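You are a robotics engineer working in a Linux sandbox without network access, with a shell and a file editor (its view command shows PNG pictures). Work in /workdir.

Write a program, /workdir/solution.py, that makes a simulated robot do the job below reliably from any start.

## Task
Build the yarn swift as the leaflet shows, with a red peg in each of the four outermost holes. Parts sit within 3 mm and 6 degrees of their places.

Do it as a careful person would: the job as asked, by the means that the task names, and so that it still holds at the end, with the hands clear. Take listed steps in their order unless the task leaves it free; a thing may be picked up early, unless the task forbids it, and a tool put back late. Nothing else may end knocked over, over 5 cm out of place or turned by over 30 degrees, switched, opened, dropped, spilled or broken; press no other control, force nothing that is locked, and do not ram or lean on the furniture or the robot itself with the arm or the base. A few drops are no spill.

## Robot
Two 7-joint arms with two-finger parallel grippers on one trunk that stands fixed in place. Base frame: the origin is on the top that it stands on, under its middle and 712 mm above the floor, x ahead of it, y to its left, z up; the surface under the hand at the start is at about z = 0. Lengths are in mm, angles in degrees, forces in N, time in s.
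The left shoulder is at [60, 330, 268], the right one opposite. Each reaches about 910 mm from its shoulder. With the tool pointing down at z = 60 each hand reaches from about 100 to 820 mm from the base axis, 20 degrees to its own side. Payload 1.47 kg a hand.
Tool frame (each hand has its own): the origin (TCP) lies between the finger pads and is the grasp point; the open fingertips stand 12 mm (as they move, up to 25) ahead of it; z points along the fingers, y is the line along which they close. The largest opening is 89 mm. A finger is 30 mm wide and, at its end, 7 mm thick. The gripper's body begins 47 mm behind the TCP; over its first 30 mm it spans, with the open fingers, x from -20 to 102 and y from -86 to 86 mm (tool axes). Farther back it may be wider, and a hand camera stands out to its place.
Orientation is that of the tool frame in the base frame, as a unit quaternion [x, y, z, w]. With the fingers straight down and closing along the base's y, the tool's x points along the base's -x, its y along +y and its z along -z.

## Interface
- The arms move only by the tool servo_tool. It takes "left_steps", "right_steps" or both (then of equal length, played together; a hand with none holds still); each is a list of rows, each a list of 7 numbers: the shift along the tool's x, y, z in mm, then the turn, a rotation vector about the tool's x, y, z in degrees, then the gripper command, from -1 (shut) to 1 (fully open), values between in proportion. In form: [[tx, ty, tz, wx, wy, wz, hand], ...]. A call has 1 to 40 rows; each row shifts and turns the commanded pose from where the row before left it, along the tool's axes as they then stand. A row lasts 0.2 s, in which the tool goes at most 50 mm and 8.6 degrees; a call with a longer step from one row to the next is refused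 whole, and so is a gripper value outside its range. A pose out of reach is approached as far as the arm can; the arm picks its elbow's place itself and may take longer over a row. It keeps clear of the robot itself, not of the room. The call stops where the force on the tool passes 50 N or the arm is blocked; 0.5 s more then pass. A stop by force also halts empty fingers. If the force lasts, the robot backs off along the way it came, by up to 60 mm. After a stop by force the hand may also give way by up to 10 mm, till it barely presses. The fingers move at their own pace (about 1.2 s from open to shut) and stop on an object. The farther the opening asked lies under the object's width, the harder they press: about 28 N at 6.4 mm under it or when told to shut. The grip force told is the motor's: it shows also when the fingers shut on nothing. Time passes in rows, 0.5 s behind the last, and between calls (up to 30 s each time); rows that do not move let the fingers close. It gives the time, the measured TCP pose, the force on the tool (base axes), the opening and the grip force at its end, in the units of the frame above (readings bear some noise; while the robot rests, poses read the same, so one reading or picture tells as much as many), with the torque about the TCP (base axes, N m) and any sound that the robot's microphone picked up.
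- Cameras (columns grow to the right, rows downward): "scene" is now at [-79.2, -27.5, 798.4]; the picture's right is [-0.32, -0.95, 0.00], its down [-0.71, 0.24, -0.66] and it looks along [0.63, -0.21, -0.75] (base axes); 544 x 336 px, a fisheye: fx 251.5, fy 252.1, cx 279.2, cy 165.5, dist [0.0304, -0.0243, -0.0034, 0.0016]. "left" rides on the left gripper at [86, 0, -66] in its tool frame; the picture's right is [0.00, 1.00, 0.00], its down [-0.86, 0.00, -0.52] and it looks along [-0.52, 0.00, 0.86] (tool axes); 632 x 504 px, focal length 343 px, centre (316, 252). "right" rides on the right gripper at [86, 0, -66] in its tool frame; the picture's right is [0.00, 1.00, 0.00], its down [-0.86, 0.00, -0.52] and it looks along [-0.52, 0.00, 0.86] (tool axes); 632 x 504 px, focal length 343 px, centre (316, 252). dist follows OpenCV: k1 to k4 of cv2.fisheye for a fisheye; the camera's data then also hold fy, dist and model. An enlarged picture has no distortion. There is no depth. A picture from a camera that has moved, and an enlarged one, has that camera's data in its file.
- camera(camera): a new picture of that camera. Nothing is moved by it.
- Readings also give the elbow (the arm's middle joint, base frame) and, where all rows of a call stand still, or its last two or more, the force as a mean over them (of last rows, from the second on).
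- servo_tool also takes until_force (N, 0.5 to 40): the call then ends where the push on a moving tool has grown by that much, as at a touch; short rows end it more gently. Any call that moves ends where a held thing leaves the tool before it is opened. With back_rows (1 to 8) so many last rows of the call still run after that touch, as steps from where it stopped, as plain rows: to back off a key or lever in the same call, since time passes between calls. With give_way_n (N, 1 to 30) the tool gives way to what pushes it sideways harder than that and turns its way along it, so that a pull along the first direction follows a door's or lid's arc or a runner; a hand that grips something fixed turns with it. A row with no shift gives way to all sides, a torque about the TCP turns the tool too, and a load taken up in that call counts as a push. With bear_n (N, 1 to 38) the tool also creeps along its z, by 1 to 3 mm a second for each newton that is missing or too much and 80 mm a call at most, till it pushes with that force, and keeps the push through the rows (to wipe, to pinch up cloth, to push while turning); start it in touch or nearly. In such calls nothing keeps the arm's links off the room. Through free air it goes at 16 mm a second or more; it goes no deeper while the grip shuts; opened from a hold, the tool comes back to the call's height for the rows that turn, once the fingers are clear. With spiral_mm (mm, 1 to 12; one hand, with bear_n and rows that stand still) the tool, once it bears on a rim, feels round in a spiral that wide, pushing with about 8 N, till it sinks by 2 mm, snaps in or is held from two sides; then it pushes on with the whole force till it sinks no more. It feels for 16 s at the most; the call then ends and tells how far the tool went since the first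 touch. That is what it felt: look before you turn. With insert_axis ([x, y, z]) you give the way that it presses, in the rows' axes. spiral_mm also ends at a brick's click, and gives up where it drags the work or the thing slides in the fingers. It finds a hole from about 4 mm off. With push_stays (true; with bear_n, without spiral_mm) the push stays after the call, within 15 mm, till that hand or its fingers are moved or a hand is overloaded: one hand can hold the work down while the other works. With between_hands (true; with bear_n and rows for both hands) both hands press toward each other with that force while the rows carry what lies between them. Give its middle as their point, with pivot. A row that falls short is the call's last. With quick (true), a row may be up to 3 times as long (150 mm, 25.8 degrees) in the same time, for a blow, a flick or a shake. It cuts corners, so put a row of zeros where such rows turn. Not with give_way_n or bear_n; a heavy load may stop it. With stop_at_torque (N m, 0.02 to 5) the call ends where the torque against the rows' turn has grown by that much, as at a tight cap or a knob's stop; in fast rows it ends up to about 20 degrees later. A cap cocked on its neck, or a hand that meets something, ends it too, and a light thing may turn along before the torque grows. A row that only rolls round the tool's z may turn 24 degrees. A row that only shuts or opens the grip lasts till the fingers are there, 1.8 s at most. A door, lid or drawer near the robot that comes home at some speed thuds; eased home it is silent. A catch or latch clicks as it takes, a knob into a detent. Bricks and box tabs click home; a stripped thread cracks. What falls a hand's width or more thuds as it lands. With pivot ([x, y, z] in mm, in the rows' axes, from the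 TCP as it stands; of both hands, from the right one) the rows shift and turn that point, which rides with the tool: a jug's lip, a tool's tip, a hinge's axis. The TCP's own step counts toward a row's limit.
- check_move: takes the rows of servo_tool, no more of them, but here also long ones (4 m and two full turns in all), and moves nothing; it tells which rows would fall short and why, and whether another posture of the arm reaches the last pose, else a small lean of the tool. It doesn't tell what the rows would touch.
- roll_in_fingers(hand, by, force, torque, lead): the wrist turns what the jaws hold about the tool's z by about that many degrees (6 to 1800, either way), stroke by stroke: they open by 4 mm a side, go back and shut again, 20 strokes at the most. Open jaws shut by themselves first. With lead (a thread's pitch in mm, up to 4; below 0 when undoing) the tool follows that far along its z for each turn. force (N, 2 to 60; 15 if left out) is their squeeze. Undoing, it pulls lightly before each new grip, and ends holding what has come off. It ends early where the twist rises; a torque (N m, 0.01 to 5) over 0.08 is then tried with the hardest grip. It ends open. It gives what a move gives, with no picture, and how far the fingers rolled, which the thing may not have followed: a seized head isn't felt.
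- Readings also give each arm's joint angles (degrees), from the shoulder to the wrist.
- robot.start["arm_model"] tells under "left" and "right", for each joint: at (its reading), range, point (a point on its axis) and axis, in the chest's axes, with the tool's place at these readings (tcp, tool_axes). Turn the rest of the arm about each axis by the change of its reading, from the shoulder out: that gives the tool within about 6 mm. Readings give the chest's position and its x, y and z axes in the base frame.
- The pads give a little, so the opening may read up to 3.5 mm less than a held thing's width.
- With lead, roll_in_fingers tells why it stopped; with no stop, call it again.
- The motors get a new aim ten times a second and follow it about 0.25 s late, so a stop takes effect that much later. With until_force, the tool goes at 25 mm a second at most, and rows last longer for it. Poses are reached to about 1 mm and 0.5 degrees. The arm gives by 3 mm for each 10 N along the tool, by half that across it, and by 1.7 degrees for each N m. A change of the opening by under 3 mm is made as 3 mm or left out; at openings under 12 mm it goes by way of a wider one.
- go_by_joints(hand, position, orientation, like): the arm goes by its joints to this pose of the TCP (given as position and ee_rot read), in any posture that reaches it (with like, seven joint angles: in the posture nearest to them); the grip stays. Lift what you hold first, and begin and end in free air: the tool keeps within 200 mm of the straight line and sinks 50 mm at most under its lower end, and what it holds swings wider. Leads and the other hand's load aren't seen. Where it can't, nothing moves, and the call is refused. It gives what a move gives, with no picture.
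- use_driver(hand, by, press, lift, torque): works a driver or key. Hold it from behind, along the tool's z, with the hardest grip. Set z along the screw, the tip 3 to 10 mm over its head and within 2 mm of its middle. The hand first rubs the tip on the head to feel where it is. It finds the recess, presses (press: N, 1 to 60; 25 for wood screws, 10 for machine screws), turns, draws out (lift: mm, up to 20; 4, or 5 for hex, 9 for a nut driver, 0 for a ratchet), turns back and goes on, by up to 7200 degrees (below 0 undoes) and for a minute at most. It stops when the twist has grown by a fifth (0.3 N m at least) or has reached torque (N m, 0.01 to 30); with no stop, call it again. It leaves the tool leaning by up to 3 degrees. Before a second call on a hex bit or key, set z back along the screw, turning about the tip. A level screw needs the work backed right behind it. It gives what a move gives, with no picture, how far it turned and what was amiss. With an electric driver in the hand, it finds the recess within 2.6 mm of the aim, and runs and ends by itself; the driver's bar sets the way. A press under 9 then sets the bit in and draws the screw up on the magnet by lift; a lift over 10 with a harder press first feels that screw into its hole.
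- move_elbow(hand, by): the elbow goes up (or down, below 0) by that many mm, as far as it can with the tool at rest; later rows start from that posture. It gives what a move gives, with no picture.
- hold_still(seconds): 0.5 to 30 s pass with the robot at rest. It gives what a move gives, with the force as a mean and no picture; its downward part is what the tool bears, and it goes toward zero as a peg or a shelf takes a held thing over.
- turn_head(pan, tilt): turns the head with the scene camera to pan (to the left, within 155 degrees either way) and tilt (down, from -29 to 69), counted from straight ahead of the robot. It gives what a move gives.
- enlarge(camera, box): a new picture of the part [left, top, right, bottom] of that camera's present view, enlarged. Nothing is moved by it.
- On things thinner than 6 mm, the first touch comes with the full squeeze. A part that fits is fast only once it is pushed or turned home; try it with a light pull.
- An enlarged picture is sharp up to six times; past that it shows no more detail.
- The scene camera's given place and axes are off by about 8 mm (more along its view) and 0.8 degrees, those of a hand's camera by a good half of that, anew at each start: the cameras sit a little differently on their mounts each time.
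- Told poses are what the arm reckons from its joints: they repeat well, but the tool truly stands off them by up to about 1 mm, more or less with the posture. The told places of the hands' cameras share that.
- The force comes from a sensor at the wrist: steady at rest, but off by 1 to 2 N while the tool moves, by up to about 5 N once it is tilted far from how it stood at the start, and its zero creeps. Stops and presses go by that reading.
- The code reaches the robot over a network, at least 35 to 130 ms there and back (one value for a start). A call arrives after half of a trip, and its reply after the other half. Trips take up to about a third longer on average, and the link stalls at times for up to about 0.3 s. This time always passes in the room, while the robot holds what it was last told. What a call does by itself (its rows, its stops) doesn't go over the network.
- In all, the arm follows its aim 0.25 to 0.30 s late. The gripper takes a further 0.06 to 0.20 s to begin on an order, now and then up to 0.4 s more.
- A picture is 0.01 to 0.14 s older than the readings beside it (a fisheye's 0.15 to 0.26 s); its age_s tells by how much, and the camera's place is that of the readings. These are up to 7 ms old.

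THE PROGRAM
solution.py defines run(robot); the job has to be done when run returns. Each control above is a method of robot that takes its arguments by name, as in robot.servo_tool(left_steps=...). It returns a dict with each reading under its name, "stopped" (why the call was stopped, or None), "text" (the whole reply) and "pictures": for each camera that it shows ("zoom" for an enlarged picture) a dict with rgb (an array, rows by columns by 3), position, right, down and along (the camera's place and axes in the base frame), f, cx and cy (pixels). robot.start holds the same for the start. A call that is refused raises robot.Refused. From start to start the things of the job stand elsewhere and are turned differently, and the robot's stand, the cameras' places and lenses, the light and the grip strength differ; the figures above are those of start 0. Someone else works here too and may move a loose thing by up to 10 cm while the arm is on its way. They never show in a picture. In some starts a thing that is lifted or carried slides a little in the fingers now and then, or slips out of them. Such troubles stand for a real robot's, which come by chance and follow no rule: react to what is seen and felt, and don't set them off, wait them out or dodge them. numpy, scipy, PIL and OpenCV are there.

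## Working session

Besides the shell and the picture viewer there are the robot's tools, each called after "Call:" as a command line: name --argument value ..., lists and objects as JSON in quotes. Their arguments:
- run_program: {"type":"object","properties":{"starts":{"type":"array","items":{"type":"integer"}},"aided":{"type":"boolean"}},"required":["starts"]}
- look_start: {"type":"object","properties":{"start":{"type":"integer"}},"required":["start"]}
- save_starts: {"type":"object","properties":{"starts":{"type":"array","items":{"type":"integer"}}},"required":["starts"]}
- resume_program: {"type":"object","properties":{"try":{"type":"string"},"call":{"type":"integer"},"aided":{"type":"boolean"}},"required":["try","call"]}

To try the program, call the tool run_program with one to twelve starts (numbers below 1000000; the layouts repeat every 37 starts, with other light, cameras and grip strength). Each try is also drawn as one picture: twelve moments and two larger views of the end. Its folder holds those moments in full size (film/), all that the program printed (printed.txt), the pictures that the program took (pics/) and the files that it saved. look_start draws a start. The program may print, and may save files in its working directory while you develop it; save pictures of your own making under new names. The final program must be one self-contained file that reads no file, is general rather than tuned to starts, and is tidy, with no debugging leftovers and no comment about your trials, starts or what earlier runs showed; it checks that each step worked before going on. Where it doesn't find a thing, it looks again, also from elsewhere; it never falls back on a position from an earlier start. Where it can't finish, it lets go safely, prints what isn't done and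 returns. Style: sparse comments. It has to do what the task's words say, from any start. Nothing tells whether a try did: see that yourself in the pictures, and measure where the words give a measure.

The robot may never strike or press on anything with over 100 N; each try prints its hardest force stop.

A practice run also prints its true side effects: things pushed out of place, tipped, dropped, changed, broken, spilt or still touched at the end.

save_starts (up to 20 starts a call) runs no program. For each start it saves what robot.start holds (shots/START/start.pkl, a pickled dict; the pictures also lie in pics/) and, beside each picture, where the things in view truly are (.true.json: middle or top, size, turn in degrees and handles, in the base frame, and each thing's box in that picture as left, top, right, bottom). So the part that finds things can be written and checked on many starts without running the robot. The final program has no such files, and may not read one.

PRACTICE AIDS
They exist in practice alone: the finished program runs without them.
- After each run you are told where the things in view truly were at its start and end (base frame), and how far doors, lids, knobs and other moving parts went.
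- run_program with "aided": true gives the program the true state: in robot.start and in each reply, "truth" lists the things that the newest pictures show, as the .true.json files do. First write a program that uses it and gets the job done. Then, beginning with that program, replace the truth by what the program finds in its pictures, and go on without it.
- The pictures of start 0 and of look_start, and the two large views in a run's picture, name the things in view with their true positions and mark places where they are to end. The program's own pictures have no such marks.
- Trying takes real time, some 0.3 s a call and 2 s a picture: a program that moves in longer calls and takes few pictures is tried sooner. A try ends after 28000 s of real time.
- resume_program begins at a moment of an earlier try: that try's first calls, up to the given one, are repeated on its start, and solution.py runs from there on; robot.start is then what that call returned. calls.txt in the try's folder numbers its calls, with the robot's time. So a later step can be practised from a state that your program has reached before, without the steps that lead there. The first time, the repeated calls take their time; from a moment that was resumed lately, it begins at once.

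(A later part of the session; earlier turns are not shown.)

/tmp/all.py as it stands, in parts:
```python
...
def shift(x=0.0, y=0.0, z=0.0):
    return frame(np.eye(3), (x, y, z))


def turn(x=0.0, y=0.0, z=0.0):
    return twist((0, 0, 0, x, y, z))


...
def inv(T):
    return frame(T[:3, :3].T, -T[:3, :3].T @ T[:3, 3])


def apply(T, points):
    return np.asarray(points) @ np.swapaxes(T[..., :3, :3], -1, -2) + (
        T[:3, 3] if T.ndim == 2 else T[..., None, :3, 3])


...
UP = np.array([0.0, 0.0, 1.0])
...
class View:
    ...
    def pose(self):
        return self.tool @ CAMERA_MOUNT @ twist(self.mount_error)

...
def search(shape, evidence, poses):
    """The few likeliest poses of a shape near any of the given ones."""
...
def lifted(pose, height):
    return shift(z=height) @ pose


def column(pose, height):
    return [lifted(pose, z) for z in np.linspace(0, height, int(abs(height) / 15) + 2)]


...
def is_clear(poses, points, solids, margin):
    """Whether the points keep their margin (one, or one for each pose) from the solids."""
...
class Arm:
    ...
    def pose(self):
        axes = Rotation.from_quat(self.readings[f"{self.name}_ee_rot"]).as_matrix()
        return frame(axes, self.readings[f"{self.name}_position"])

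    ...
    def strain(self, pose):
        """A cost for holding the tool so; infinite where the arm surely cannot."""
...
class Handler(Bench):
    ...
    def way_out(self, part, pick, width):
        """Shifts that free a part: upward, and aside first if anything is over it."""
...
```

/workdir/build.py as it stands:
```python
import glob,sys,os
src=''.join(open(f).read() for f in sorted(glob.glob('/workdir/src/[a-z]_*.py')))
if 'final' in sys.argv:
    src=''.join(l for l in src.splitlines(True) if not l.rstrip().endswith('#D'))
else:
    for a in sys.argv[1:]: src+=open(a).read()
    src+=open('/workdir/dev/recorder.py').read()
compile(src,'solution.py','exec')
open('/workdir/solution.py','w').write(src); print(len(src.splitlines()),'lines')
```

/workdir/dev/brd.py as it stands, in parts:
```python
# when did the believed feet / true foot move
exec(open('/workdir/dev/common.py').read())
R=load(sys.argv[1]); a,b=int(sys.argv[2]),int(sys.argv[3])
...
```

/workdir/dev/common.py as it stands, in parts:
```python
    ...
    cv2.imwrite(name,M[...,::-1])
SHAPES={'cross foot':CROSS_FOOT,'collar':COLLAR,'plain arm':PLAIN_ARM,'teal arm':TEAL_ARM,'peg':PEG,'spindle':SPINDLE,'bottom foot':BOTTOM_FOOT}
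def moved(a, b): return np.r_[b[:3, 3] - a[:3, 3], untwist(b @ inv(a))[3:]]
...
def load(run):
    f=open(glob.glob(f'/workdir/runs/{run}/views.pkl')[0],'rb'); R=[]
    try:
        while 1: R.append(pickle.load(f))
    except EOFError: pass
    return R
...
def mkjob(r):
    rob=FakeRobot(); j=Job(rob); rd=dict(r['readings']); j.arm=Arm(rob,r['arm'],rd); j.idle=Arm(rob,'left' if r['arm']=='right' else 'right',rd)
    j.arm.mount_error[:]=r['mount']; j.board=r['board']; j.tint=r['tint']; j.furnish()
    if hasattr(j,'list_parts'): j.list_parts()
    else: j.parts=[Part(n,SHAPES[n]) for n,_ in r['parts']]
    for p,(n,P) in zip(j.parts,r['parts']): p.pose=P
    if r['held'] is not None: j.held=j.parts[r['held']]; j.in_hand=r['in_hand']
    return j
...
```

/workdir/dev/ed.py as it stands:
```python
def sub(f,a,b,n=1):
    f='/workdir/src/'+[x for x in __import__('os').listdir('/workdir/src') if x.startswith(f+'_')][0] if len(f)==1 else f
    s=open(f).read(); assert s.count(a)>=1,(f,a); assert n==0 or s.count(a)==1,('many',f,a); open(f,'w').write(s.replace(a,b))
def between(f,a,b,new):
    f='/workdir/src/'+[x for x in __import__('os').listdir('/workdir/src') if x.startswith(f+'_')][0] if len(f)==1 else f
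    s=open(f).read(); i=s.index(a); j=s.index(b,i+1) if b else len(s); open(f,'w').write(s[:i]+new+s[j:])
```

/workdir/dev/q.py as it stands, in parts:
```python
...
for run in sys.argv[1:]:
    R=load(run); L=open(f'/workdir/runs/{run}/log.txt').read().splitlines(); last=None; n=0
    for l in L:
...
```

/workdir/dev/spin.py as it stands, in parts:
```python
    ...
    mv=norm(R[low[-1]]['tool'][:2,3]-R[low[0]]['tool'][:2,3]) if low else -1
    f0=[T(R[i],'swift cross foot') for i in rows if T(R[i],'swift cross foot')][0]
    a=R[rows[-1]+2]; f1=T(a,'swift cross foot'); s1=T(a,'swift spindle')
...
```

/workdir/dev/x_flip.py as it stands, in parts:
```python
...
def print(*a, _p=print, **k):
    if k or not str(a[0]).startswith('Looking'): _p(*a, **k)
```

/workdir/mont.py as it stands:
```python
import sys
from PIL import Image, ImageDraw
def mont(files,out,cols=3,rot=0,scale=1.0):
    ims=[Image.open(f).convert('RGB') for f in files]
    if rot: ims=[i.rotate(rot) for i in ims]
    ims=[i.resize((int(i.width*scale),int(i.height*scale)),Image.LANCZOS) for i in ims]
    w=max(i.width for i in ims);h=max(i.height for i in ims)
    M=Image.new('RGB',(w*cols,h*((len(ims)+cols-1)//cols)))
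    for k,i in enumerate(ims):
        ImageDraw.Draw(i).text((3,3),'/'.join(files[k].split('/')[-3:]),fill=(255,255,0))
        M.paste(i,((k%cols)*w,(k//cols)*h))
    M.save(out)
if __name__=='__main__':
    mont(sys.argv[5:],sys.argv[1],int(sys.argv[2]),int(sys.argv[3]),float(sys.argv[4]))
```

```bash
cd /workdir && python - <<'E'
exec(open('dev/ed.py').read())
between('g',"        for margin, distance, slope, direction in itertools.product(","        return None\n\n    def jitter","""        for margin, distance, slope, spare, direction in itertools.product(
                (1, -2), (15, 30, 60, 100), (0, 0.6), (3, 0), range(0, 360, 30)):
            aside = apply(turn(z=direction), (1, 0, slope)) * distance
            slide = [shift(*aside * t + 4 * UP) @ pick for t in np.linspace(0.3, 1, 6)]
            if (is_clear(slide, load, things + fixed, margin + spare)
                    and is_clear(column(lifted(slide[-1], 10), 150), load, things + fixed, 5)
                    and np.isfinite(self.arm.strain(slide[-1]))):
                return [shift(z=4), shift(*aside + 4 * UP), shift(*aside + rise * UP)]
""")
E
diff -r src src_bak11; cat > dev/wo.py <<'E'
# replan the arms' picks from recorded states; print way out then and now
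exec(open('/workdir/dev/common.py').read())
import re
def note(*a): pass
run=sys.argv[1]; R=load(run); log=open(f'/workdir/runs/{run}/log.txt').read(); out=[]
for name in ('plain arm','teal arm'):
    was=re.search(r'\] plan %s [^[]*(\[[^]]*\])'%name,log)
    if not was or was[1].replace(' ','')=='[0.0.30.]': continue
    i=next(i for i,r in enumerate(R) if r['held'] is not None and r['parts'][r['held']][0]==name)
    j=mkjob(R[i-1]); p=j.parts[R[i]['held']]; t=time.time()
    w=j.way_out(p,p.pose@inv(R[i]['in_hand']),32)
    F=[[(t['centre'][:2],t['yaw']) for t in r['truth'] if t['name']=='swift cross foot'] for r in (R[i-1],R[i+2])]
    out.append('%s was %s now %s %.1fs %s'%(name[:5],re.sub(' +',' ',was[1]),w and w[-1][:3,3].round(),time.time()-t,'FEET MOVED' if F[0] and F[1] and F[0]!=F[1] else ''))
if out: print(run,' | '.join(out))
E
export OMP_NUM_THREADS=1 OPENBLAS_NUM_THREADS=1; ls runs | grep -E '^(040|048|055|057)_' | timeout 500 xargs -P 2 -n 1 python dev/wo.py 2>&1 | sed -E 's/ +/ /g'
```

```text
diff -r src/g_handle.py src_bak11/g_handle.py
101,102c101,102
<         for margin, distance, slope, spare, direction in itertools.product(
<                 (1, -2), (15, 30, 60, 100), (0, 0.6), (3, 0), range(0, 360, 30)):
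---
>         for margin, distance, slope, direction in itertools.product(
>                 (1, -2), (15, 30, 60, 100), (0, 0.6), range(0, 360, 30)):
105c105
<             if (is_clear(slide, load, things + fixed, margin + spare)
---
>             if (is_clear(slide, load, things + fixed, margin)
040_start52 teal was [ 15. -26. 30.] now [ 15. -26. 30.] 0.1s 
040_start54 teal was [ 15. -26. 30.] now [ 15. -26. 30.] 0.1s 
040_start56 plain was [26. 15. 30.] now [15. 26. 30.] 0.1s FEET MOVED
040_start60 plain was [15. 26. 30.] now [15. 26. 30.] 0.1s 
040_start61 teal was [-13. -7.5 30. ] now [-13. -8. 30.] 0.0s 
040_start62 plain was [15. 26. 30.] now [15. 26. 30.] 0.1s | teal was [-13. -7.5 30. ] now [-13. -8. 30.] 0.0s 
040_start63 teal was [15. 0. 30.] now [15. 0. 30.] 0.0s 
048_start77 plain was [26. 15. 30.] now [ 0. 0. 30.] 0.0s 
048_start70 plain was [26. 15. 30.] now [15. 26. 30.] 0.1s | teal was [-13. -7.5 30. ] now [ -8. -13. 30.] 0.0s 
048_start78 plain was [26. 15. 30.] now [15. 26. 30.] 0.1s | teal was [-13. -7.5 30. ] now [-13. -8. 30.] 0.0s 
048_start80 plain was [ 0. 100. 30.] now [ 0. 100. 30.] 0.1s 
048_start83 plain was [15. 26. 30.] now [15. 26. 30.] 0.1s 
048_start85 teal was [15. 0. 30.] now [ -8. -13. 30.] 0.0s 
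048_start87 plain was [26. 15. 30.] now [15. 26. 30.] 0.1s | teal was [-13. -7.5 30. ] now [-13. -8. 30.] 0.0s 
055_start106 plain was [15. 26. 30.] now [15. 26. 30.] 0.1s 
055_start105 plain was [26. 15. 30.] now [15. 26. 30.] 0.1s | teal was [-13. -7.5 30. ] now [-13. -8. 30.] 0.0s 
055_start107 plain was [26. 15. 30.] now [15. 26. 30.] 0.1s FEET MOVED | teal was [-13. -7.5 30. ] now [-13. -8. 30.] 0.0s 
055_start108 plain was [15. 26. 30.] now [15. 26. 30.] 0.1s | teal was [-13. -7.5 30. ] now [-13. -8. 30.] 0.0s 
055_start110 teal was [-13. -7.5 30. ] now [-13. -8. 30.] 0.0s 
055_start111 plain was [26. 15. 30.] now [15. 26. 30.] 0.1s 
057_start107 plain was [26. 15. 30.] now [15. 26. 30.] 0.1s FEET MOVED | teal was [-13. -7.5 30. ] now [-13. -8. 30.] 0.0s 
057_start113 plain was [15. 26. 30.] now [15. 26. 30.] 0.1s 
057_start60 plain was [15. 26. 30.] now [15. 26. 30.] 0.1s 
057_start83 plain was [15. 26. 30.] now [15. 26. 30.] 0.1s 
```

```bash
cd /workdir && cp -r src src_bak12 && python build.py final && cp solution.py dev/final_058.py && diff dev/final_056.py solution.py; grep -nE "note\(|truth|open\(|pickle|#D" solution.py; awk 'length>100' solution.py | wc -l; python -c "import solution"
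```

```text
1959 lines
290a291
> THREADED = (COLLAR, PLAIN_ARM, TEAL_ARM)  # these go over the spindle
1379,1380c1380,1381
<         for margin, distance, slope, direction in itertools.product(
<                 (1, -2), (15, 30, 60, 100), (0, 0.6), range(0, 360, 30)):
---
>         for margin, distance, slope, spare, direction in itertools.product(
>                 (1, -2), (15, 30, 60, 100), (0, 0.6), (3, 0), range(0, 360, 30)):
1383c1384
<             if (is_clear(slide, load, things + fixed, margin)
---
>             if (is_clear(slide, load, things + fixed, margin + spare)
1480c1481,1482
<         least = max(ENOUGH, unmoved - 0.02)
---
>         # The spindle mirrors what is near it, so only a clearly better fit means that it moved.
>         least = max(ENOUGH, unmoved + (0.07 if part.shape is SPINDLE else -0.02))
1524c1526
<             if seat.base and part.shape in (COLLAR, PLAIN_ARM, TEAL_ARM):
---
>             if seat.base and part.shape in THREADED:
1672c1674
<         if seat.base and part.shape not in (CROSS_FOOT, PEG):
---
>         if seat.base and part.shape in THREADED:
0
```

Call:
run_program --starts '[125,126,127,128,129,130,131,132,133,134,135,136]'

```text
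start 125: the program ran to its end; ended at 616 s after 462 calls; force stops 0; side effects: none; picture: runs/058_start125/film.png
truly, at the start (base frame, mm): swift cross foot middle [340.0, 3.0, 18.0], turned -101.0 degrees; swift spindle middle [255.0, 50.0, 50.0], turned -90.0 degrees; swift collar middle [117.0, -246.0, 15.0], turned -169.0 degrees; plain swift arm middle [148.0, 30.0, 15.0], turned -104.0 degrees; teal swift arm middle [173.0, -544.0, 15.0], turned 92.0 degrees; swift peg middle [255.0, -480.0, 53.0], turned -90.0 degrees; swift peg middle [255.0, -565.0, 53.0], turned -90.0 degrees; swift peg middle [345.0, -565.0, 53.0], turned -90.0 degrees; felt pen middle [623.0, 43.0, 298.0], turned 55.0 degrees; jute pouch middle [635.0, 7.0, 310.0], turned -90.0 degrees; twine roll middle [624.0, -233.0, 322.0], turned -90.0 degrees; twine roll middle [624.0, -233.0, 246.0], turned -90.0 degrees; twine roll middle [624.0, -297.0, 322.0], turned -90.0 degrees; big clear tub middle [624.0, -297.0, 296.0], turned -90.0 degrees; sealed crayon case middle [625.0, 237.0, 422.0], turned -90.0 degrees; big tub lid middle [624.0, -297.0, 394.0], turned -90.0 degrees
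truly, at the end (base frame, mm): swift cross foot middle [284.0, -250.0, 18.0], turned -180.0 degrees; swift spindle middle [284.0, -250.0, 54.0], turned -140.0 degrees; swift collar middle [284.0, -250.0, 41.0], turned 144.0 degrees; plain swift arm middle [284.0, -250.0, 61.0], turned 135.0 degrees; teal swift arm middle [284.0, -250.0, 61.0], turned -135.0 degrees; swift peg middle [400.0, -133.0, 101.0], turned -30.0 degrees; swift peg middle [168.0, -133.0, 101.0], turned 27.0 degrees; swift peg middle [400.0, -366.0, 101.0], turned -60.0 degrees; felt pen middle [613.0, 36.0, 298.0], turned -100.0 degrees; felt pen middle [612.0, 20.0, 302.0], turned -99.0 degrees; felt pen middle [612.0, 5.0, 302.0], turned 50.0 degrees; felt pen middle [612.0, -24.0, 298.0], turned 56.0 degrees; felt pen middle [629.0, -13.0, 295.0], turned -165.0 degrees; jute pouch middle [635.0, 7.0, 310.0], turned -90.0 degrees; paper towel roll middle [590.0, 533.0, 302.0], turned 90.0 degrees; sealed crayon case middle [625.0, 237.0, 422.0], turned -90.0 degrees
truly, parts that move: left socket flap turns from 0 (shut) to 95 (open) degrees: -0 at the start, -0 to -0 on the way, -0 at the end
Looking again: stopped in row 5 (right hand): the held thing left the tool; the commanded pose is now the measured one
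Looking again: stopped in row 18 (right hand): the held thing left the tool; the commanded pose is now the measured one
The yarn swift is built.

start 126: the program ran to its end; ended at 534 s after 414 calls; force stops 0; side effects: none; picture: runs/058_start126/film.png
truly, at the start (base frame, mm): swift cross foot middle [352.0, 47.0, 18.0], turned 76.0 degrees; swift spindle middle [255.0, 50.0, 50.0], turned -90.0 degrees; swift collar middle [367.0, -150.0, 17.0], turned -52.0 degrees; plain swift arm middle [152.0, -13.0, 15.0], turned -102.0 degrees; teal swift arm middle [150.0, -445.0, 15.0], turned -90.0 degrees; swift peg middle [255.0, -480.0, 53.0], turned -90.0 degrees; swift peg middle [255.0, -565.0, 53.0], turned -90.0 degrees; swift peg middle [345.0, -480.0, 53.0], turned -90.0 degrees; swift peg middle [345.0, -565.0, 53.0], turned -90.0 degrees; jute pouch middle [635.0, 7.0, 310.0], turned -90.0 degrees; twine roll middle [623.0, -233.0, 322.0], turned -90.0 degrees; twine roll middle [623.0, -233.0, 246.0], turned -90.0 degrees; sealed crayon case middle [625.0, 236.0, 422.0], turned -90.0 degrees; twine roll middle [623.0, -297.0, 322.0], turned -90.0 degrees; big tub lid middle [623.0, -297.0, 394.0], turned -90.0 degrees; big clear tub middle [623.0, -297.0, 296.0], turned -90.0 degrees
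truly, at the end (base frame, mm): swift cross foot middle [285.0, -250.0, 18.0], turned 0.0 degrees; swift spindle middle [283.0, -250.0, 54.0], turned -136.0 degrees; swift collar middle [284.0, -249.0, 41.0], turned -62.0 degrees; plain swift arm middle [283.0, -250.0, 61.0], turned 135.0 degrees; teal swift arm middle [283.0, -250.0, 61.0], turned 45.0 degrees; swift peg middle [399.0, -133.0, 103.0], turned -29.0 degrees; swift peg middle [166.0, -134.0, 101.0], turned 16.0 degrees; swift peg middle [401.0, -365.0, 101.0], turned -59.0 degrees; felt pen middle [613.0, 36.0, 298.0], turned -100.0 degrees; felt pen middle [612.0, 20.0, 302.0], turned -99.0 degrees; felt pen middle [612.0, 5.0, 302.0], turned 50.0 degrees; felt pen middle [612.0, -24.0, 298.0], turned 56.0 degrees; jute pouch middle [635.0, 7.0, 310.0], turned -90.0 degrees; paper towel roll middle [590.0, 533.0, 302.0], turned 90.0 degrees; sealed crayon case middle [625.0, 236.0, 422.0], turned -90.0 degrees; twine roll middle [623.0, -233.0, 322.0], turned -90.0 degrees
truly, parts that move: left socket flap turns from 0 (shut) to 95 (open) degrees: -0 at the start, -0 to -0 on the way, -0 at the end
The yarn swift is built.

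start 127: the program ran to its end; ended at 637 s after 463 calls; force stops 0; side effects: none; picture: runs/058_start127/film.png
truly, at the start (base frame, mm): swift cross foot middle [363.0, -15.0, 18.0], turned -91.0 degrees; swift collar middle [305.0, -134.0, 17.0], turned 74.0 degrees; plain swift arm middle [163.0, -112.0, 15.0], turned -89.0 degrees; teal swift arm middle [114.0, -642.0, 14.0], turned 99.0 degrees; swift peg middle [255.0, -580.0, 53.0], turned -90.0 degrees; swift peg middle [255.0, -665.0, 53.0], turned -90.0 degrees; swift peg middle [345.0, -580.0, 53.0], turned -90.0 degrees; swift peg middle [345.0, -665.0, 53.0], turned -90.0 degrees; jute pouch middle [635.0, -93.0, 310.0], turned -90.0 degrees; twine roll middle [623.0, -333.0, 246.0], turned -90.0 degrees; twine roll middle [623.0, -333.0, 322.0], turned -90.0 degrees; yarn swift leaflet middle [510.0, -350.0, 133.0], turned -90.0 degrees; sealed crayon case middle [625.0, 136.0, 422.0], turned -90.0 degrees; twine roll middle [623.0, -397.0, 246.0], turned -90.0 degrees; big clear tub middle [623.0, -397.0, 296.0], turned -90.0 degrees; twine roll middle [623.0, -397.0, 322.0], turned -90.0 degrees
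truly, at the end (base frame, mm): swift cross foot middle [285.0, -350.0, 18.0], turned -180.0 degrees; swift spindle middle [285.0, -351.0, 54.0], turned -148.0 degrees; swift collar middle [285.0, -351.0, 41.0], turned 18.0 degrees; plain swift arm middle [286.0, -351.0, 61.0], turned 136.0 degrees; teal swift arm middle [286.0, -351.0, 61.0], turned -135.0 degrees; swift peg middle [332.0, -294.0, 26.0], turned 131.0 degrees; swift peg middle [404.0, -466.0, 101.0], turned -44.0 degrees; swift peg middle [170.0, -468.0, 102.0], turned -101.0 degrees; swift peg middle [168.0, -236.0, 101.0], turned -1.0 degrees; coloured pencil middle [610.0, -701.0, 308.0], turned -133.0 degrees; coloured pencil middle [617.0, -671.0, 307.0], turned 117.0 degrees; coloured pencil middle [616.0, -728.0, 307.0], turned -155.0 degrees; paper towel roll middle [590.0, 433.0, 302.0], turned 90.0 degrees; coloured pencil middle [623.0, -714.0, 305.0], turned 143.0 degrees; jute pouch middle [635.0, -692.0, 310.0], turned -90.0 degrees; coloured pencil middle [654.0, -683.0, 310.0], turned -10.0 degrees
truly, parts that move: left socket flap turns from 0 (shut) to 95 (open) degrees: -0 at the start, -0 to -0 on the way, -0 at the end
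Not done: peg.

start 128: the program ran to its end; ended at 573 s after 429 calls; force stops 0; side effects: none; picture: runs/058_start128/film.png
truly, at the start (base frame, mm): swift cross foot middle [365.0, 10.0, 18.0], turned -90.0 degrees; swift spindle middle [255.0, 50.0, 50.0], turned -90.0 degrees; swift collar middle [300.0, 22.0, 17.0], turned 100.0 degrees; plain swift arm middle [130.0, -16.0, 15.0], turned 103.0 degrees; teal swift arm middle [150.0, -445.0, 15.0], turned -90.0 degrees; swift peg middle [255.0, -480.0, 53.0], turned -90.0 degrees; swift peg middle [255.0, -565.0, 53.0], turned -90.0 degrees; swift peg middle [345.0, -480.0, 53.0], turned -90.0 degrees; swift peg middle [345.0, -565.0, 53.0], turned -90.0 degrees; jute pouch middle [635.0, 7.0, 310.0], turned -90.0 degrees; twine roll middle [624.0, -233.0, 246.0], turned -90.0 degrees; twine roll middle [624.0, -233.0, 322.0], turned -90.0 degrees; yarn swift leaflet middle [510.0, -250.0, 133.0], turned -90.0 degrees; twine roll middle [624.0, -297.0, 246.0], turned -90.0 degrees; big clear tub middle [624.0, -297.0, 296.0], turned -90.0 degrees; twine roll middle [624.0, -297.0, 322.0], turned -90.0 degrees
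truly, at the end (base frame, mm): swift cross foot middle [285.0, -250.0, 18.0], turned 180.0 degrees; swift spindle middle [285.0, -250.0, 54.0], turned -136.0 degrees; swift collar middle [285.0, -249.0, 41.0], turned 72.0 degrees; plain swift arm middle [284.0, -250.0, 61.0], turned -45.0 degrees; teal swift arm middle [284.0, -250.0, 61.0], turned 45.0 degrees; swift peg middle [401.0, -134.0, 103.0], turned -15.0 degrees; swift peg middle [168.0, -133.0, 101.0], turned 7.0 degrees; swift peg middle [401.0, -367.0, 101.0], turned -60.0 degrees; felt pen middle [612.0, 5.0, 302.0], turned 50.0 degrees; felt pen middle [612.0, -24.0, 298.0], turned 56.0 degrees; jute pouch middle [635.0, 7.0, 310.0], turned -90.0 degrees; paper towel roll middle [590.0, 533.0, 302.0], turned 90.0 degrees; sealed crayon case middle [625.0, 237.0, 422.0], turned -90.0 degrees; twine roll middle [624.0, -233.0, 246.0], turned -90.0 degrees; left socket flap middle [578.0, 500.0, 4.0], turned to -0.0 degrees (shut 0.0, open 95.0); yarn swift leaflet middle [510.0, -250.0, 133.0], turned -90.0 degrees
truly, parts that move: left socket flap turns from 0 (shut) to 95 (open) degrees: -0 at the start, -0 to -0 on the way, -0 at the end
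The yarn swift is built.

start 129: the program ran to its end; ended at 484 s after 354 calls; force stops 0; side effects: none; picture: runs/058_start129/film.png
truly, at the start (base frame, mm): swift cross foot middle [384.0, -6.0, 18.0], turned -176.0 degrees; swift spindle middle [255.0, 0.0, 50.0], turned -90.0 degrees; swift collar middle [293.0, -135.0, 17.0], turned -178.0 degrees; plain swift arm middle [166.0, -62.0, 15.0], turned 88.0 degrees; teal swift arm middle [204.0, -573.0, 15.0], turned 90.0 degrees; swift peg middle [255.0, -530.0, 53.0], turned -90.0 degrees; swift peg middle [255.0, -615.0, 53.0], turned -90.0 degrees; swift peg middle [345.0, -530.0, 53.0], turned -90.0 degrees; swift peg middle [345.0, -615.0, 53.0], turned -90.0 degrees; jute pouch middle [635.0, -43.0, 310.0], turned -90.0 degrees; sealed crayon case middle [625.0, 187.0, 422.0], turned -90.0 degrees; twine roll middle [624.0, -283.0, 322.0], turned -90.0 degrees; twine roll middle [624.0, -283.0, 246.0], turned -90.0 degrees; twine roll middle [624.0, -347.0, 322.0], turned -90.0 degrees; yarn swift leaflet middle [510.0, -300.0, 133.0], turned -90.0 degrees; big clear tub middle [624.0, -347.0, 296.0], turned -90.0 degrees
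truly, at the end (base frame, mm): swift cross foot middle [285.0, -301.0, 18.0], turned 180.0 degrees; swift spindle middle [285.0, -301.0, 54.0], turned -134.0 degrees; swift collar middle [285.0, -301.0, 41.0], turned 145.0 degrees; plain swift arm middle [284.0, -301.0, 61.0], turned -46.0 degrees; teal swift arm middle [284.0, -301.0, 61.0], turned -135.0 degrees; swift peg middle [402.0, -185.0, 101.0], turned -15.0 degrees; swift peg middle [399.0, -419.0, 101.0], turned -45.0 degrees; swift peg middle [167.0, -417.0, 101.0], turned -90.0 degrees; swift peg middle [169.0, -183.0, 101.0], turned 15.0 degrees; coloured pencil middle [610.0, -651.0, 308.0], turned -133.0 degrees; coloured pencil middle [610.0, -670.0, 308.0], turned -146.0 degrees; coloured pencil middle [617.0, -620.0, 307.0], turned 117.0 degrees; coloured pencil middle [616.0, -678.0, 307.0], turned -155.0 degrees; coloured pencil middle [623.0, -664.0, 305.0], turned 143.0 degrees; paper towel roll middle [590.0, 483.0, 302.0], turned 90.0 degrees; jute pouch middle [635.0, -642.0, 310.0], turned -90.0 degrees
truly, parts that move: left socket flap turns from 0 (shut) to 95 (open) degrees: -0 at the start, -0 to -0 on the way, -0 at the end
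The yarn swift is built.

start 130: the program ran to its end; ended at 490 s after 351 calls; force stops 0; side effects: none; picture: runs/058_start130/film.png
truly, at the start (base frame, mm): swift cross foot middle [308.0, 40.0, 17.0], turned -18.0 degrees; swift spindle middle [255.0, -50.0, 50.0], turned -90.0 degrees; swift collar middle [218.0, -171.0, 17.0], turned -52.0 degrees; plain swift arm middle [150.0, -155.0, 15.0], turned -90.0 degrees; teal swift arm middle [159.0, -614.0, 15.0], turned -103.0 degrees; swift peg middle [255.0, -580.0, 53.0], turned -90.0 degrees; swift peg middle [255.0, -665.0, 53.0], turned -90.0 degrees; swift peg middle [345.0, -580.0, 53.0], turned -90.0 degrees; swift peg middle [345.0, -665.0, 53.0], turned -90.0 degrees; jute pouch middle [635.0, -93.0, 310.0], turned -90.0 degrees; twine roll middle [624.0, -333.0, 246.0], turned -90.0 degrees; twine roll middle [624.0, -333.0, 322.0], turned -90.0 degrees; yarn swift leaflet middle [510.0, -350.0, 133.0], turned -90.0 degrees; sealed crayon case middle [625.0, 137.0, 422.0], turned -90.0 degrees; twine roll middle [624.0, -397.0, 246.0], turned -90.0 degrees; big clear tub middle [624.0, -397.0, 296.0], turned -90.0 degrees
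truly, at the end (base frame, mm): swift cross foot middle [285.0, -350.0, 18.0], turned 0.0 degrees; swift spindle middle [285.0, -350.0, 54.0], turned -146.0 degrees; swift collar middle [285.0, -349.0, 41.0], turned -105.0 degrees; plain swift arm middle [284.0, -350.0, 61.0], turned 135.0 degrees; teal swift arm middle [284.0, -350.0, 61.0], turned 45.0 degrees; swift peg middle [401.0, -234.0, 102.0], turned -15.0 degrees; swift peg middle [400.0, -467.0, 101.0], turned -45.0 degrees; swift peg middle [167.0, -466.0, 99.0], turned -105.0 degrees; swift peg middle [168.0, -232.0, 101.0], turned 0.0 degrees; coloured pencil middle [610.0, -701.0, 308.0], turned -133.0 degrees; coloured pencil middle [610.0, -720.0, 308.0], turned -146.0 degrees; coloured pencil middle [617.0, -670.0, 307.0], turned 117.0 degrees; coloured pencil middle [616.0, -728.0, 307.0], turned -155.0 degrees; paper towel roll middle [590.0, 433.0, 302.0], turned 90.0 degrees; coloured pencil middle [623.0, -714.0, 305.0], turned 143.0 degrees; jute pouch middle [635.0, -692.0, 310.0], turned -90.0 degrees
truly, parts that move: left socket flap turns from 0 (shut) to 95 (open) degrees: -0 at the start, -0 to -0 on the way, -0 at the end
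The yarn swift is built.

start 131: the program ran to its end; ended at 532 s after 392 calls; force stops 0; side effects: none; picture: runs/058_start131/film.png
truly, at the start (base frame, mm): swift cross foot middle [347.0, -87.0, 18.0], turned 91.0 degrees; swift spindle middle [255.0, 0.0, 50.0], turned -90.0 degrees; swift collar middle [349.0, -284.0, 17.0], turned 47.0 degrees; plain swift arm middle [150.0, -105.0, 15.0], turned -90.0 degrees; teal swift arm middle [171.0, -554.0, 15.0], turned -77.0 degrees; swift peg middle [255.0, -530.0, 53.0], turned -90.0 degrees; swift peg middle [255.0, -615.0, 53.0], turned -90.0 degrees; swift peg middle [345.0, -530.0, 53.0], turned -90.0 degrees; swift peg middle [345.0, -615.0, 53.0], turned -90.0 degrees; jute pouch middle [635.0, -43.0, 310.0], turned -90.0 degrees; twine roll middle [624.0, -283.0, 322.0], turned -90.0 degrees; sealed crayon case middle [625.0, 187.0, 422.0], turned -90.0 degrees; twine roll middle [624.0, -283.0, 246.0], turned -90.0 degrees; yarn swift leaflet middle [510.0, -300.0, 133.0], turned -90.0 degrees; twine roll middle [624.0, -347.0, 322.0], turned -90.0 degrees; big clear tub middle [624.0, -347.0, 296.0], turned -90.0 degrees
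truly, at the end (base frame, mm): swift cross foot middle [284.0, -300.0, 18.0], turned 0.0 degrees; swift spindle middle [284.0, -300.0, 54.0], turned -134.0 degrees; swift collar middle [284.0, -300.0, 41.0], turned 55.0 degrees; plain swift arm middle [284.0, -301.0, 61.0], turned 135.0 degrees; teal swift arm middle [284.0, -300.0, 61.0], turned 45.0 degrees; swift peg middle [400.0, -183.0, 101.0], turned -1.0 degrees; swift peg middle [400.0, -418.0, 101.0], turned -45.0 degrees; swift peg middle [168.0, -417.0, 101.0], turned -90.0 degrees; swift peg middle [168.0, -184.0, 101.0], turned 15.0 degrees; coloured pencil middle [610.0, -651.0, 308.0], turned -133.0 degrees; coloured pencil middle [617.0, -620.0, 307.0], turned 117.0 degrees; coloured pencil middle [616.0, -678.0, 307.0], turned -155.0 degrees; paper towel roll middle [590.0, 483.0, 302.0], turned 90.0 degrees; jute pouch middle [635.0, -642.0, 310.0], turned -90.0 degrees; coloured pencil middle [654.0, -633.0, 310.0], turned -10.0 degrees; felt pen middle [612.0, -832.0, 305.0], turned -52.0 degrees
truly, parts that move: left socket flap turns from 0 (shut) to 95 (open) degrees: -0 at the start, -0 to -0 on the way, -0 at the end
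The yarn swift is built.

start 132: the program ran to its end; ended at 535 s after 386 calls; force stops 0; side effects: none; picture: runs/058_start132/film.png
truly, at the start (base frame, mm): swift cross foot middle [418.0, 156.0, 17.0], turned -156.0 degrees; swift spindle middle [255.0, 150.0, 50.0], turned -90.0 degrees; swift collar middle [269.0, 87.0, 17.0], turned -105.0 degrees; plain swift arm middle [158.0, -55.0, 15.0], turned -100.0 degrees; teal swift arm middle [163.0, -511.0, 15.0], turned 91.0 degrees; swift peg middle [255.0, -380.0, 53.0], turned -90.0 degrees; swift peg middle [255.0, -465.0, 53.0], turned -90.0 degrees; swift peg middle [345.0, -380.0, 53.0], turned -90.0 degrees; swift peg middle [345.0, -465.0, 53.0], turned -90.0 degrees; big clear tub middle [624.0, -197.0, 296.0], turned -90.0 degrees; twine roll middle [624.0, -197.0, 246.0], turned -90.0 degrees; twine roll middle [624.0, -197.0, 322.0], turned -90.0 degrees; yarn swift leaflet middle [510.0, -150.0, 133.0], turned -90.0 degrees; felt pen middle [612.0, 76.0, 298.0], turned 56.0 degrees; big tub lid middle [624.0, -197.0, 394.0], turned -90.0 degrees; felt pen middle [629.0, 87.0, 295.0], turned -165.0 degrees
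truly, at the end (base frame, mm): swift cross foot middle [285.0, -149.0, 18.0], turned 180.0 degrees; swift spindle middle [285.0, -149.0, 54.0], turned -121.0 degrees; swift collar middle [285.0, -148.0, 41.0], turned -108.0 degrees; plain swift arm middle [285.0, -149.0, 61.0], turned 135.0 degrees; teal swift arm middle [285.0, -149.0, 61.0], turned -135.0 degrees; swift peg middle [402.0, -33.0, 101.0], turned -30.0 degrees; swift peg middle [168.0, -32.0, 101.0], turned 15.0 degrees; swift peg middle [168.0, -264.0, 101.0], turned -47.0 degrees; swift peg middle [401.0, -266.0, 101.0], turned -61.0 degrees; felt pen middle [613.0, 136.0, 298.0], turned -100.0 degrees; felt pen middle [612.0, 120.0, 302.0], turned -99.0 degrees; felt pen middle [612.0, 105.0, 302.0], turned 50.0 degrees; felt pen middle [612.0, 76.0, 298.0], turned 56.0 degrees; felt pen middle [629.0, 87.0, 295.0], turned -165.0 degrees; jute pouch middle [635.0, 107.0, 310.0], turned -90.0 degrees; sealed crayon case middle [625.0, 337.0, 422.0], turned -90.0 degrees
Looking again: the fingers didn't shut on what they were to take
The yarn swift is built.

start 133: the program ran to its end; ended at 549 s after 381 calls; force stops 0; side effects: none; picture: runs/058_start133/film.png
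truly, at the start (base frame, mm): swift cross foot middle [353.0, 107.0, 18.0], turned -178.0 degrees; swift collar middle [186.0, -147.0, 17.0], turned -118.0 degrees; plain swift arm middle [77.0, -63.0, 12.0], turned -102.0 degrees; teal swift arm middle [162.0, -492.0, 15.0], turned -91.0 degrees; swift peg middle [255.0, -480.0, 53.0], turned -90.0 degrees; swift peg middle [255.0, -565.0, 53.0], turned -90.0 degrees; swift peg middle [345.0, -480.0, 53.0], turned -90.0 degrees; swift peg middle [345.0, -565.0, 53.0], turned -90.0 degrees; jute pouch middle [635.0, 7.0, 310.0], turned -90.0 degrees; twine roll middle [623.0, -233.0, 246.0], turned -90.0 degrees; twine roll middle [623.0, -233.0, 322.0], turned -90.0 degrees; yarn swift leaflet middle [510.0, -250.0, 133.0], turned -90.0 degrees; twine roll middle [623.0, -297.0, 246.0], turned -90.0 degrees; big clear tub middle [623.0, -297.0, 296.0], turned -90.0 degrees; twine roll middle [623.0, -297.0, 322.0], turned -90.0 degrees; sealed crayon case middle [625.0, 236.0, 422.0], turned -90.0 degrees
truly, at the end (base frame, mm): swift cross foot middle [284.0, -250.0, 18.0], turned -180.0 degrees; swift spindle middle [285.0, -250.0, 54.0], turned -135.0 degrees; swift collar middle [285.0, -250.0, 41.0], turned -143.0 degrees; plain swift arm middle [285.0, -250.0, 61.0], turned 135.0 degrees; teal swift arm middle [285.0, -250.0, 61.0], turned 45.0 degrees; swift peg middle [400.0, -133.0, 101.0], turned -29.0 degrees; swift peg middle [169.0, -133.0, 101.0], turned 14.0 degrees; swift peg middle [401.0, -367.0, 101.0], turned -61.0 degrees; felt pen middle [612.0, -24.0, 298.0], turned 56.0 degrees; paper towel roll middle [590.0, 533.0, 302.0], turned 90.0 degrees; jute pouch middle [635.0, 7.0,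 310.0], turned -90.0 degrees; sealed crayon case middle [625.0, 236.0, 422.0], turned -90.0 degrees; twine roll middle [623.0, -233.0, 246.0], turned -90.0 degrees; left socket flap middle [579.0, 500.0, 4.0], turned to -0.0 degrees (shut 0.0, open 95.0); yarn swift leaflet middle [510.0, -250.0, 133.0], turned -90.0 degrees
truly, parts that move: left socket flap turns from 0 (shut) to 95 (open) degrees: -0 at the start, -0 to -0 on the way, -0 at the end
Looking again: stopped in row 5 (right hand): the held thing left the tool; the commanded pose is now the measured one
The yarn swift is built.

start 134: the program ran to its end; ended at 532 s after 369 calls; force stops 0; side effects: none; picture: runs/058_start134/film.png
truly, at the start (base frame, mm): swift cross foot middle [369.0, -6.0, 18.0], turned 114.0 degrees; swift collar middle [293.0, -170.0, 17.0], turned -19.0 degrees; plain swift arm middle [150.0, -155.0, 15.0], turned -90.0 degrees; teal swift arm middle [141.0, -616.0, 15.0], turned -96.0 degrees; swift peg middle [255.0, -580.0, 53.0], turned -90.0 degrees; swift peg middle [255.0, -665.0, 53.0], turned -90.0 degrees; swift peg middle [345.0, -580.0, 53.0], turned -90.0 degrees; swift peg middle [345.0, -665.0, 53.0], turned -90.0 degrees; twine roll middle [623.0, -333.0, 246.0], turned -90.0 degrees; yarn swift leaflet middle [510.0, -350.0, 133.0], turned -90.0 degrees; twine roll middle [623.0, -333.0, 322.0], turned -90.0 degrees; sealed crayon case middle [625.0, 136.0, 422.0], turned -90.0 degrees; twine roll middle [623.0, -397.0, 246.0], turned -90.0 degrees; big clear tub middle [623.0, -397.0, 296.0], turned -90.0 degrees; twine roll middle [623.0, -397.0, 322.0], turned -90.0 degrees; swift bottom foot middle [285.0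, -350.0, 18.0], turned -90.0 degrees
truly, at the end (base frame, mm): swift cross foot middle [285.0, -350.0, 18.0], turned 0.0 degrees; swift spindle middle [285.0, -350.0, 54.0], turned -150.0 degrees; swift collar middle [284.0, -350.0, 41.0], turned -52.0 degrees; plain swift arm middle [284.0, -350.0, 61.0], turned 135.0 degrees; teal swift arm middle [284.0, -350.0, 61.0], turned 44.0 degrees; swift peg middle [402.0, -235.0, 101.0], turned -15.0 degrees; swift peg middle [400.0, -468.0, 101.0], turned -46.0 degrees; swift peg middle [167.0, -465.0, 101.0], turned -106.0 degrees; swift peg middle [169.0, -232.0, 101.0], turned 1.0 degrees; coloured pencil middle [610.0, -701.0, 308.0], turned -133.0 degrees; coloured pencil middle [610.0, -721.0, 308.0], turned -146.0 degrees; coloured pencil middle [617.0, -671.0, 307.0], turned 117.0 degrees; coloured pencil middle [616.0, -728.0, 307.0], turned -155.0 degrees; paper towel roll middle [590.0, 433.0, 302.0], turned 90.0 degrees; jute pouch middle [635.0, -692.0, 310.0], turned -90.0 degrees; coloured pencil middle [654.0, -683.0, 310.0], turned -10.0 degrees
truly, parts that move: left socket flap turns from 0 (shut) to 95 (open) degrees: -0 at the start, -0 to -0 on the way, -0 at the end
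The yarn swift is built.

start 135: the program ran to its end; ended at 483 s after 356 calls; force stops 0; side effects: none; picture: runs/058_start135/film.png
truly, at the start (base frame, mm): swift cross foot middle [400.0, -14.0, 18.0], turned 136.0 degrees; swift spindle middle [255.0, -50.0, 50.0], turned -90.0 degrees; swift collar middle [369.0, -288.0, 17.0], turned 112.0 degrees; plain swift arm middle [148.0, -103.0, 15.0], turned 91.0 degrees; teal swift arm middle [150.0, -545.0, 15.0], turned -90.0 degrees; swift peg middle [255.0, -580.0, 53.0], turned -90.0 degrees; swift peg middle [255.0, -665.0, 53.0], turned -90.0 degrees; swift peg middle [345.0, -580.0, 53.0], turned -90.0 degrees; swift peg middle [345.0, -665.0, 53.0], turned -90.0 degrees; felt pen middle [612.0, -124.0, 298.0], turned 56.0 degrees; jute pouch middle [635.0, -93.0, 310.0], turned -90.0 degrees; sealed crayon case middle [625.0, 137.0, 422.0], turned -90.0 degrees; twine roll middle [624.0, -333.0, 246.0], turned -90.0 degrees; twine roll middle [624.0, -333.0, 322.0], turned -90.0 degrees; yarn swift leaflet middle [510.0, -350.0, 133.0], turned -90.0 degrees; swift bottom foot middle [285.0, -350.0, 18.0], turned -90.0 degrees
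truly, at the end (base frame, mm): swift cross foot middle [285.0, -350.0, 18.0], turned 180.0 degrees; swift spindle middle [285.0, -350.0, 54.0], turned -150.0 degrees; swift collar middle [285.0, -350.0, 41.0], turned 90.0 degrees; plain swift arm middle [285.0, -350.0, 61.0], turned -45.0 degrees; teal swift arm middle [285.0, -350.0, 61.0], turned 45.0 degrees; swift peg middle [402.0, -234.0, 101.0], turned -15.0 degrees; swift peg middle [401.0, -467.0, 101.0], turned -45.0 degrees; swift peg middle [169.0, -233.0, 101.0], turned -15.0 degrees; coloured pencil middle [610.0, -663.0, 308.0], turned -167.0 degrees; coloured pencil middle [610.0, -701.0, 308.0], turned -133.0 degrees; coloured pencil middle [617.0, -670.0, 307.0], turned 117.0 degrees; coloured pencil middle [616.0, -728.0, 307.0], turned -155.0 degrees; paper towel roll middle [590.0, 433.0, 302.0], turned 90.0 degrees; jute pouch middle [635.0, -692.0, 310.0], turned -90.0 degrees; coloured pencil middle [654.0, -683.0, 310.0], turned -10.0 degrees; felt pen middle [612.0, -882.0, 305.0], turned -52.0 degrees
truly, parts that move: left socket flap turns from 0 (shut) to 95 (open) degrees: -0 at the start, -0 to -0 on the way, -0 at the end
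The yarn swift is built.

start 136: the program ran to its end; ended at 529 s after 388 calls; force stops 0; side effects: none; picture: runs/058_start136/film.png
truly, at the start (base frame, mm): swift cross foot middle [367.0, -15.0, 18.0], turned -132.0 degrees; swift collar middle [214.0, -315.0, 17.0], turned 43.0 degrees; plain swift arm middle [150.0, -155.0, 15.0], turned -90.0 degrees; teal swift arm middle [150.0, -545.0, 15.0], turned -90.0 degrees; swift peg middle [255.0, -580.0, 53.0], turned -90.0 degrees; swift peg middle [255.0, -665.0, 53.0], turned -90.0 degrees; swift peg middle [345.0, -580.0, 53.0], turned -90.0 degrees; swift peg middle [345.0, -665.0, 53.0], turned -90.0 degrees; jute pouch middle [635.0, -93.0, 310.0], turned -90.0 degrees; sealed crayon case middle [625.0, 137.0, 422.0], turned -90.0 degrees; twine roll middle [624.0, -333.0, 322.0], turned -90.0 degrees; twine roll middle [624.0, -333.0, 246.0], turned -90.0 degrees; yarn swift leaflet middle [510.0, -350.0, 133.0], turned -90.0 degrees; twine roll middle [624.0, -397.0, 322.0], turned -90.0 degrees; big clear tub middle [624.0, -397.0, 296.0], turned -90.0 degrees; big tub lid middle [624.0, -397.0, 394.0], turned -90.0 degrees
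truly, at the end (base frame, mm): swift cross foot middle [285.0, -350.0, 18.0], turned -180.0 degrees; swift spindle middle [284.0, -349.0, 54.0], turned -149.0 degrees; swift collar middle [285.0, -349.0, 41.0], turned 28.0 degrees; plain swift arm middle [284.0, -350.0, 61.0], turned 135.0 degrees; teal swift arm middle [284.0, -350.0, 61.0], turned 45.0 degrees; swift peg middle [401.0, -234.0, 103.0], turned -15.0 degrees; swift peg middle [400.0, -467.0, 101.0], turned -45.0 degrees; swift peg middle [166.0, -466.0, 99.0], turned -105.0 degrees; swift peg middle [168.0, -232.0, 101.0], turned 0.0 degrees; coloured pencil middle [610.0, -701.0, 308.0], turned -133.0 degrees; coloured pencil middle [610.0, -720.0, 308.0], turned -146.0 degrees; coloured pencil middle [617.0, -670.0, 307.0], turned 117.0 degrees; coloured pencil middle [616.0, -728.0, 307.0], turned -155.0 degrees; paper towel roll middle [590.0, 433.0, 302.0], turned 90.0 degrees; jute pouch middle [635.0, -692.0, 310.0], turned -90.0 degrees; coloured pencil middle [654.0, -683.0, 310.0], turned -10.0 degrees
truly, parts that move: left socket flap turns from 0 (shut) to 95 (open) degrees: -0 at the start, -0 to -0 on the way, -0 at the end
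The yarn swift is built.
```

```bash
cd /workdir; python - <<'E'
import json,glob
for f in sorted(glob.glob('runs/058_start127/pics/*_right.json')):
    n=int(f.split('/')[-1][:3])
    if n>=200:
        d=json.load(open(f))
        print(n,[round(x) for x in d['position']],end=' | ')
E
```

```text
202 [114, -769, 180] | 205 [119, -766, 139] | 211 [124, -766, 129] | 215 [374, -261, 220] | 219 [373, -262, 196] | 222 [374, -262, 145] | 225 [372, -262, 145] | 229 [372, -261, 206] | 237 [316, -641, 232] | 240 [316, -641, 192] | 246 [316, -641, 197] | 250 [475, -192, 245] | 253 [474, -189, 218] | 258 [475, -190, 208] | 262 [474, -190, 201] | 265 [474, -190, 199] | 270 [474, -190, 199] | 274 [475, -190, 198] | 278 [474, -190, 258] | 285 [415, -651, 208] | 289 [416, -652, 167] | 294 [415, -651, 173] | 298 [218, -554, 225] | 301 [218, -552, 197] | 306 [218, -552, 187] | 310 [217, -551, 201] | 314 [211, -555, 192] | 317 [211, -555, 191] | 321 [211, -555, 182] | 325 [216, -562, 181] | 329 [216, -562, 173] | 333 [216, -562, 233] | 340 [277, -749, 233] | 343 [277, -749, 191] | 349 [278, -748, 196] | 353 [474, -513, 242] | 356 [470, -516, 217] | 359 [473, -516, 218] | 364 [472, -515, 209] | 369 [473, -515, 199] | 373 [472, -515, 259] | 380 [415, -736, 209] | 383 [417, -736, 166] | 389 [416, -737, 172] | 393 [242, -163, 220] | 396 [244, -163, 193] | 401 [244, -163, 184] | 404 [241, -167, 184] | 408 [241, -167, 176] | 412 [241, -167, 236] | 420 [466, -20, 396] | 423 [466, -242, 397] | 426 [466, -461, 396] | 430 [467, -681, 396] | 433 [384, -218, 265] | 437 [405, -340, 266] | 442 [466, 9, 396] | 445 [466, -231, 395] | 448 [465, -471, 396] | 452 [466, -710, 396] | 472 [466, -711, 396] | 475 [466, -471, 396] | 478 [468, -231, 396] | 481 [466, 9, 396] | 485 [384, -226, 267] | 489 [401, -347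, 266] | 496 [466, -22, 396] | 499 [467, -240, 397] | 502 [465, -462, 396] | 505 [467, -681, 396] | 
```

View /workdir/runs/058_start127/film.png

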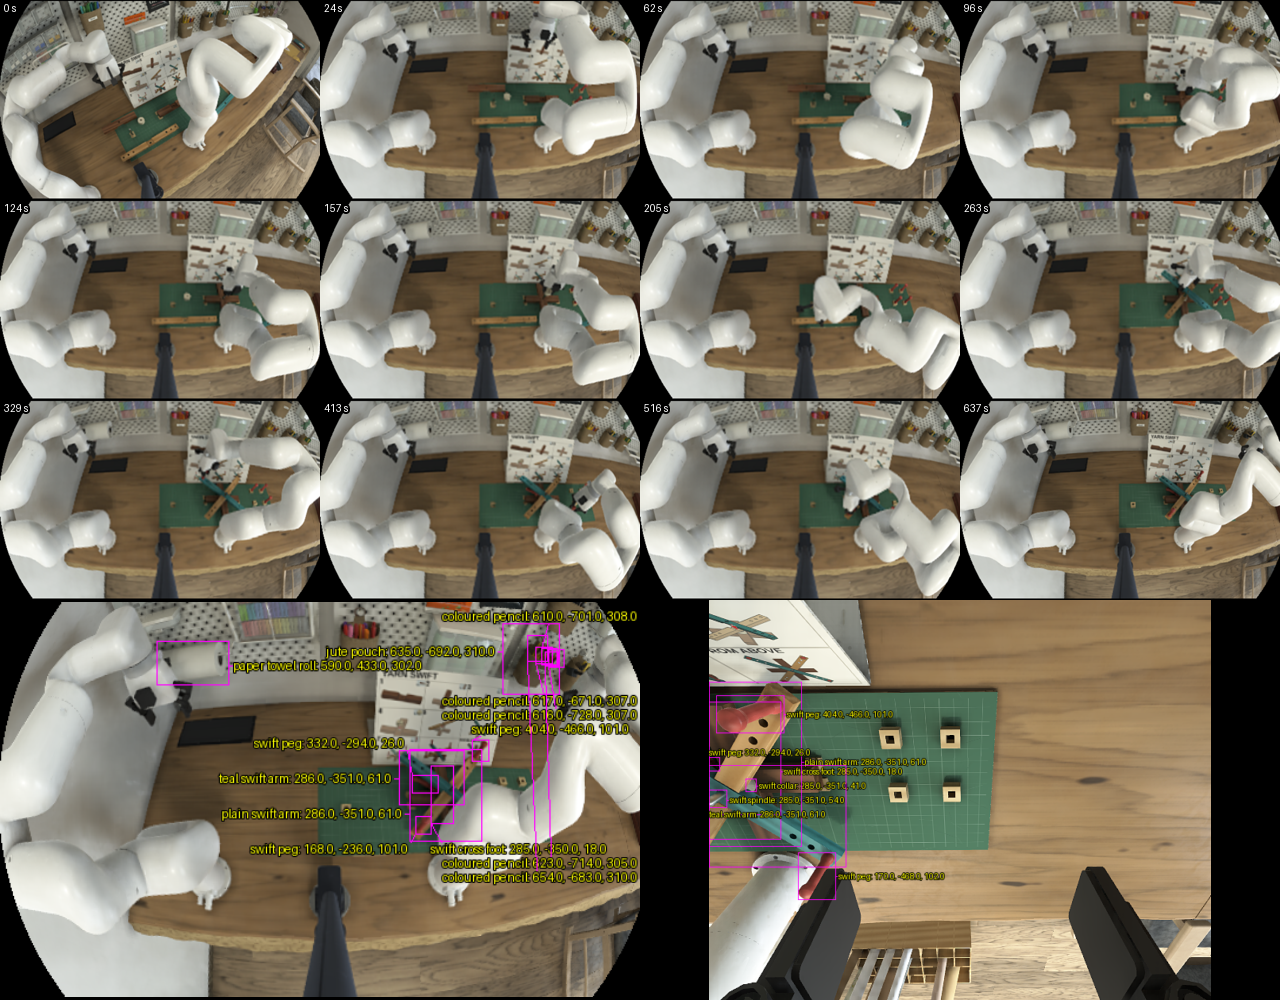

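```bash
cd /workdir && P=runs/058_start127/pics && python mont.py pics/a127.png 4 0 0.55 $P/278_right.png $P/298_right.png $P/306_right.png $P/310_right.png $P/314_right.png $P/321_right.png $P/325_right.png $P/329_right.png $P/333_right.png $P/373_right.png $P/412_right.png $P/423_right.png
```

```text
(no output)
```

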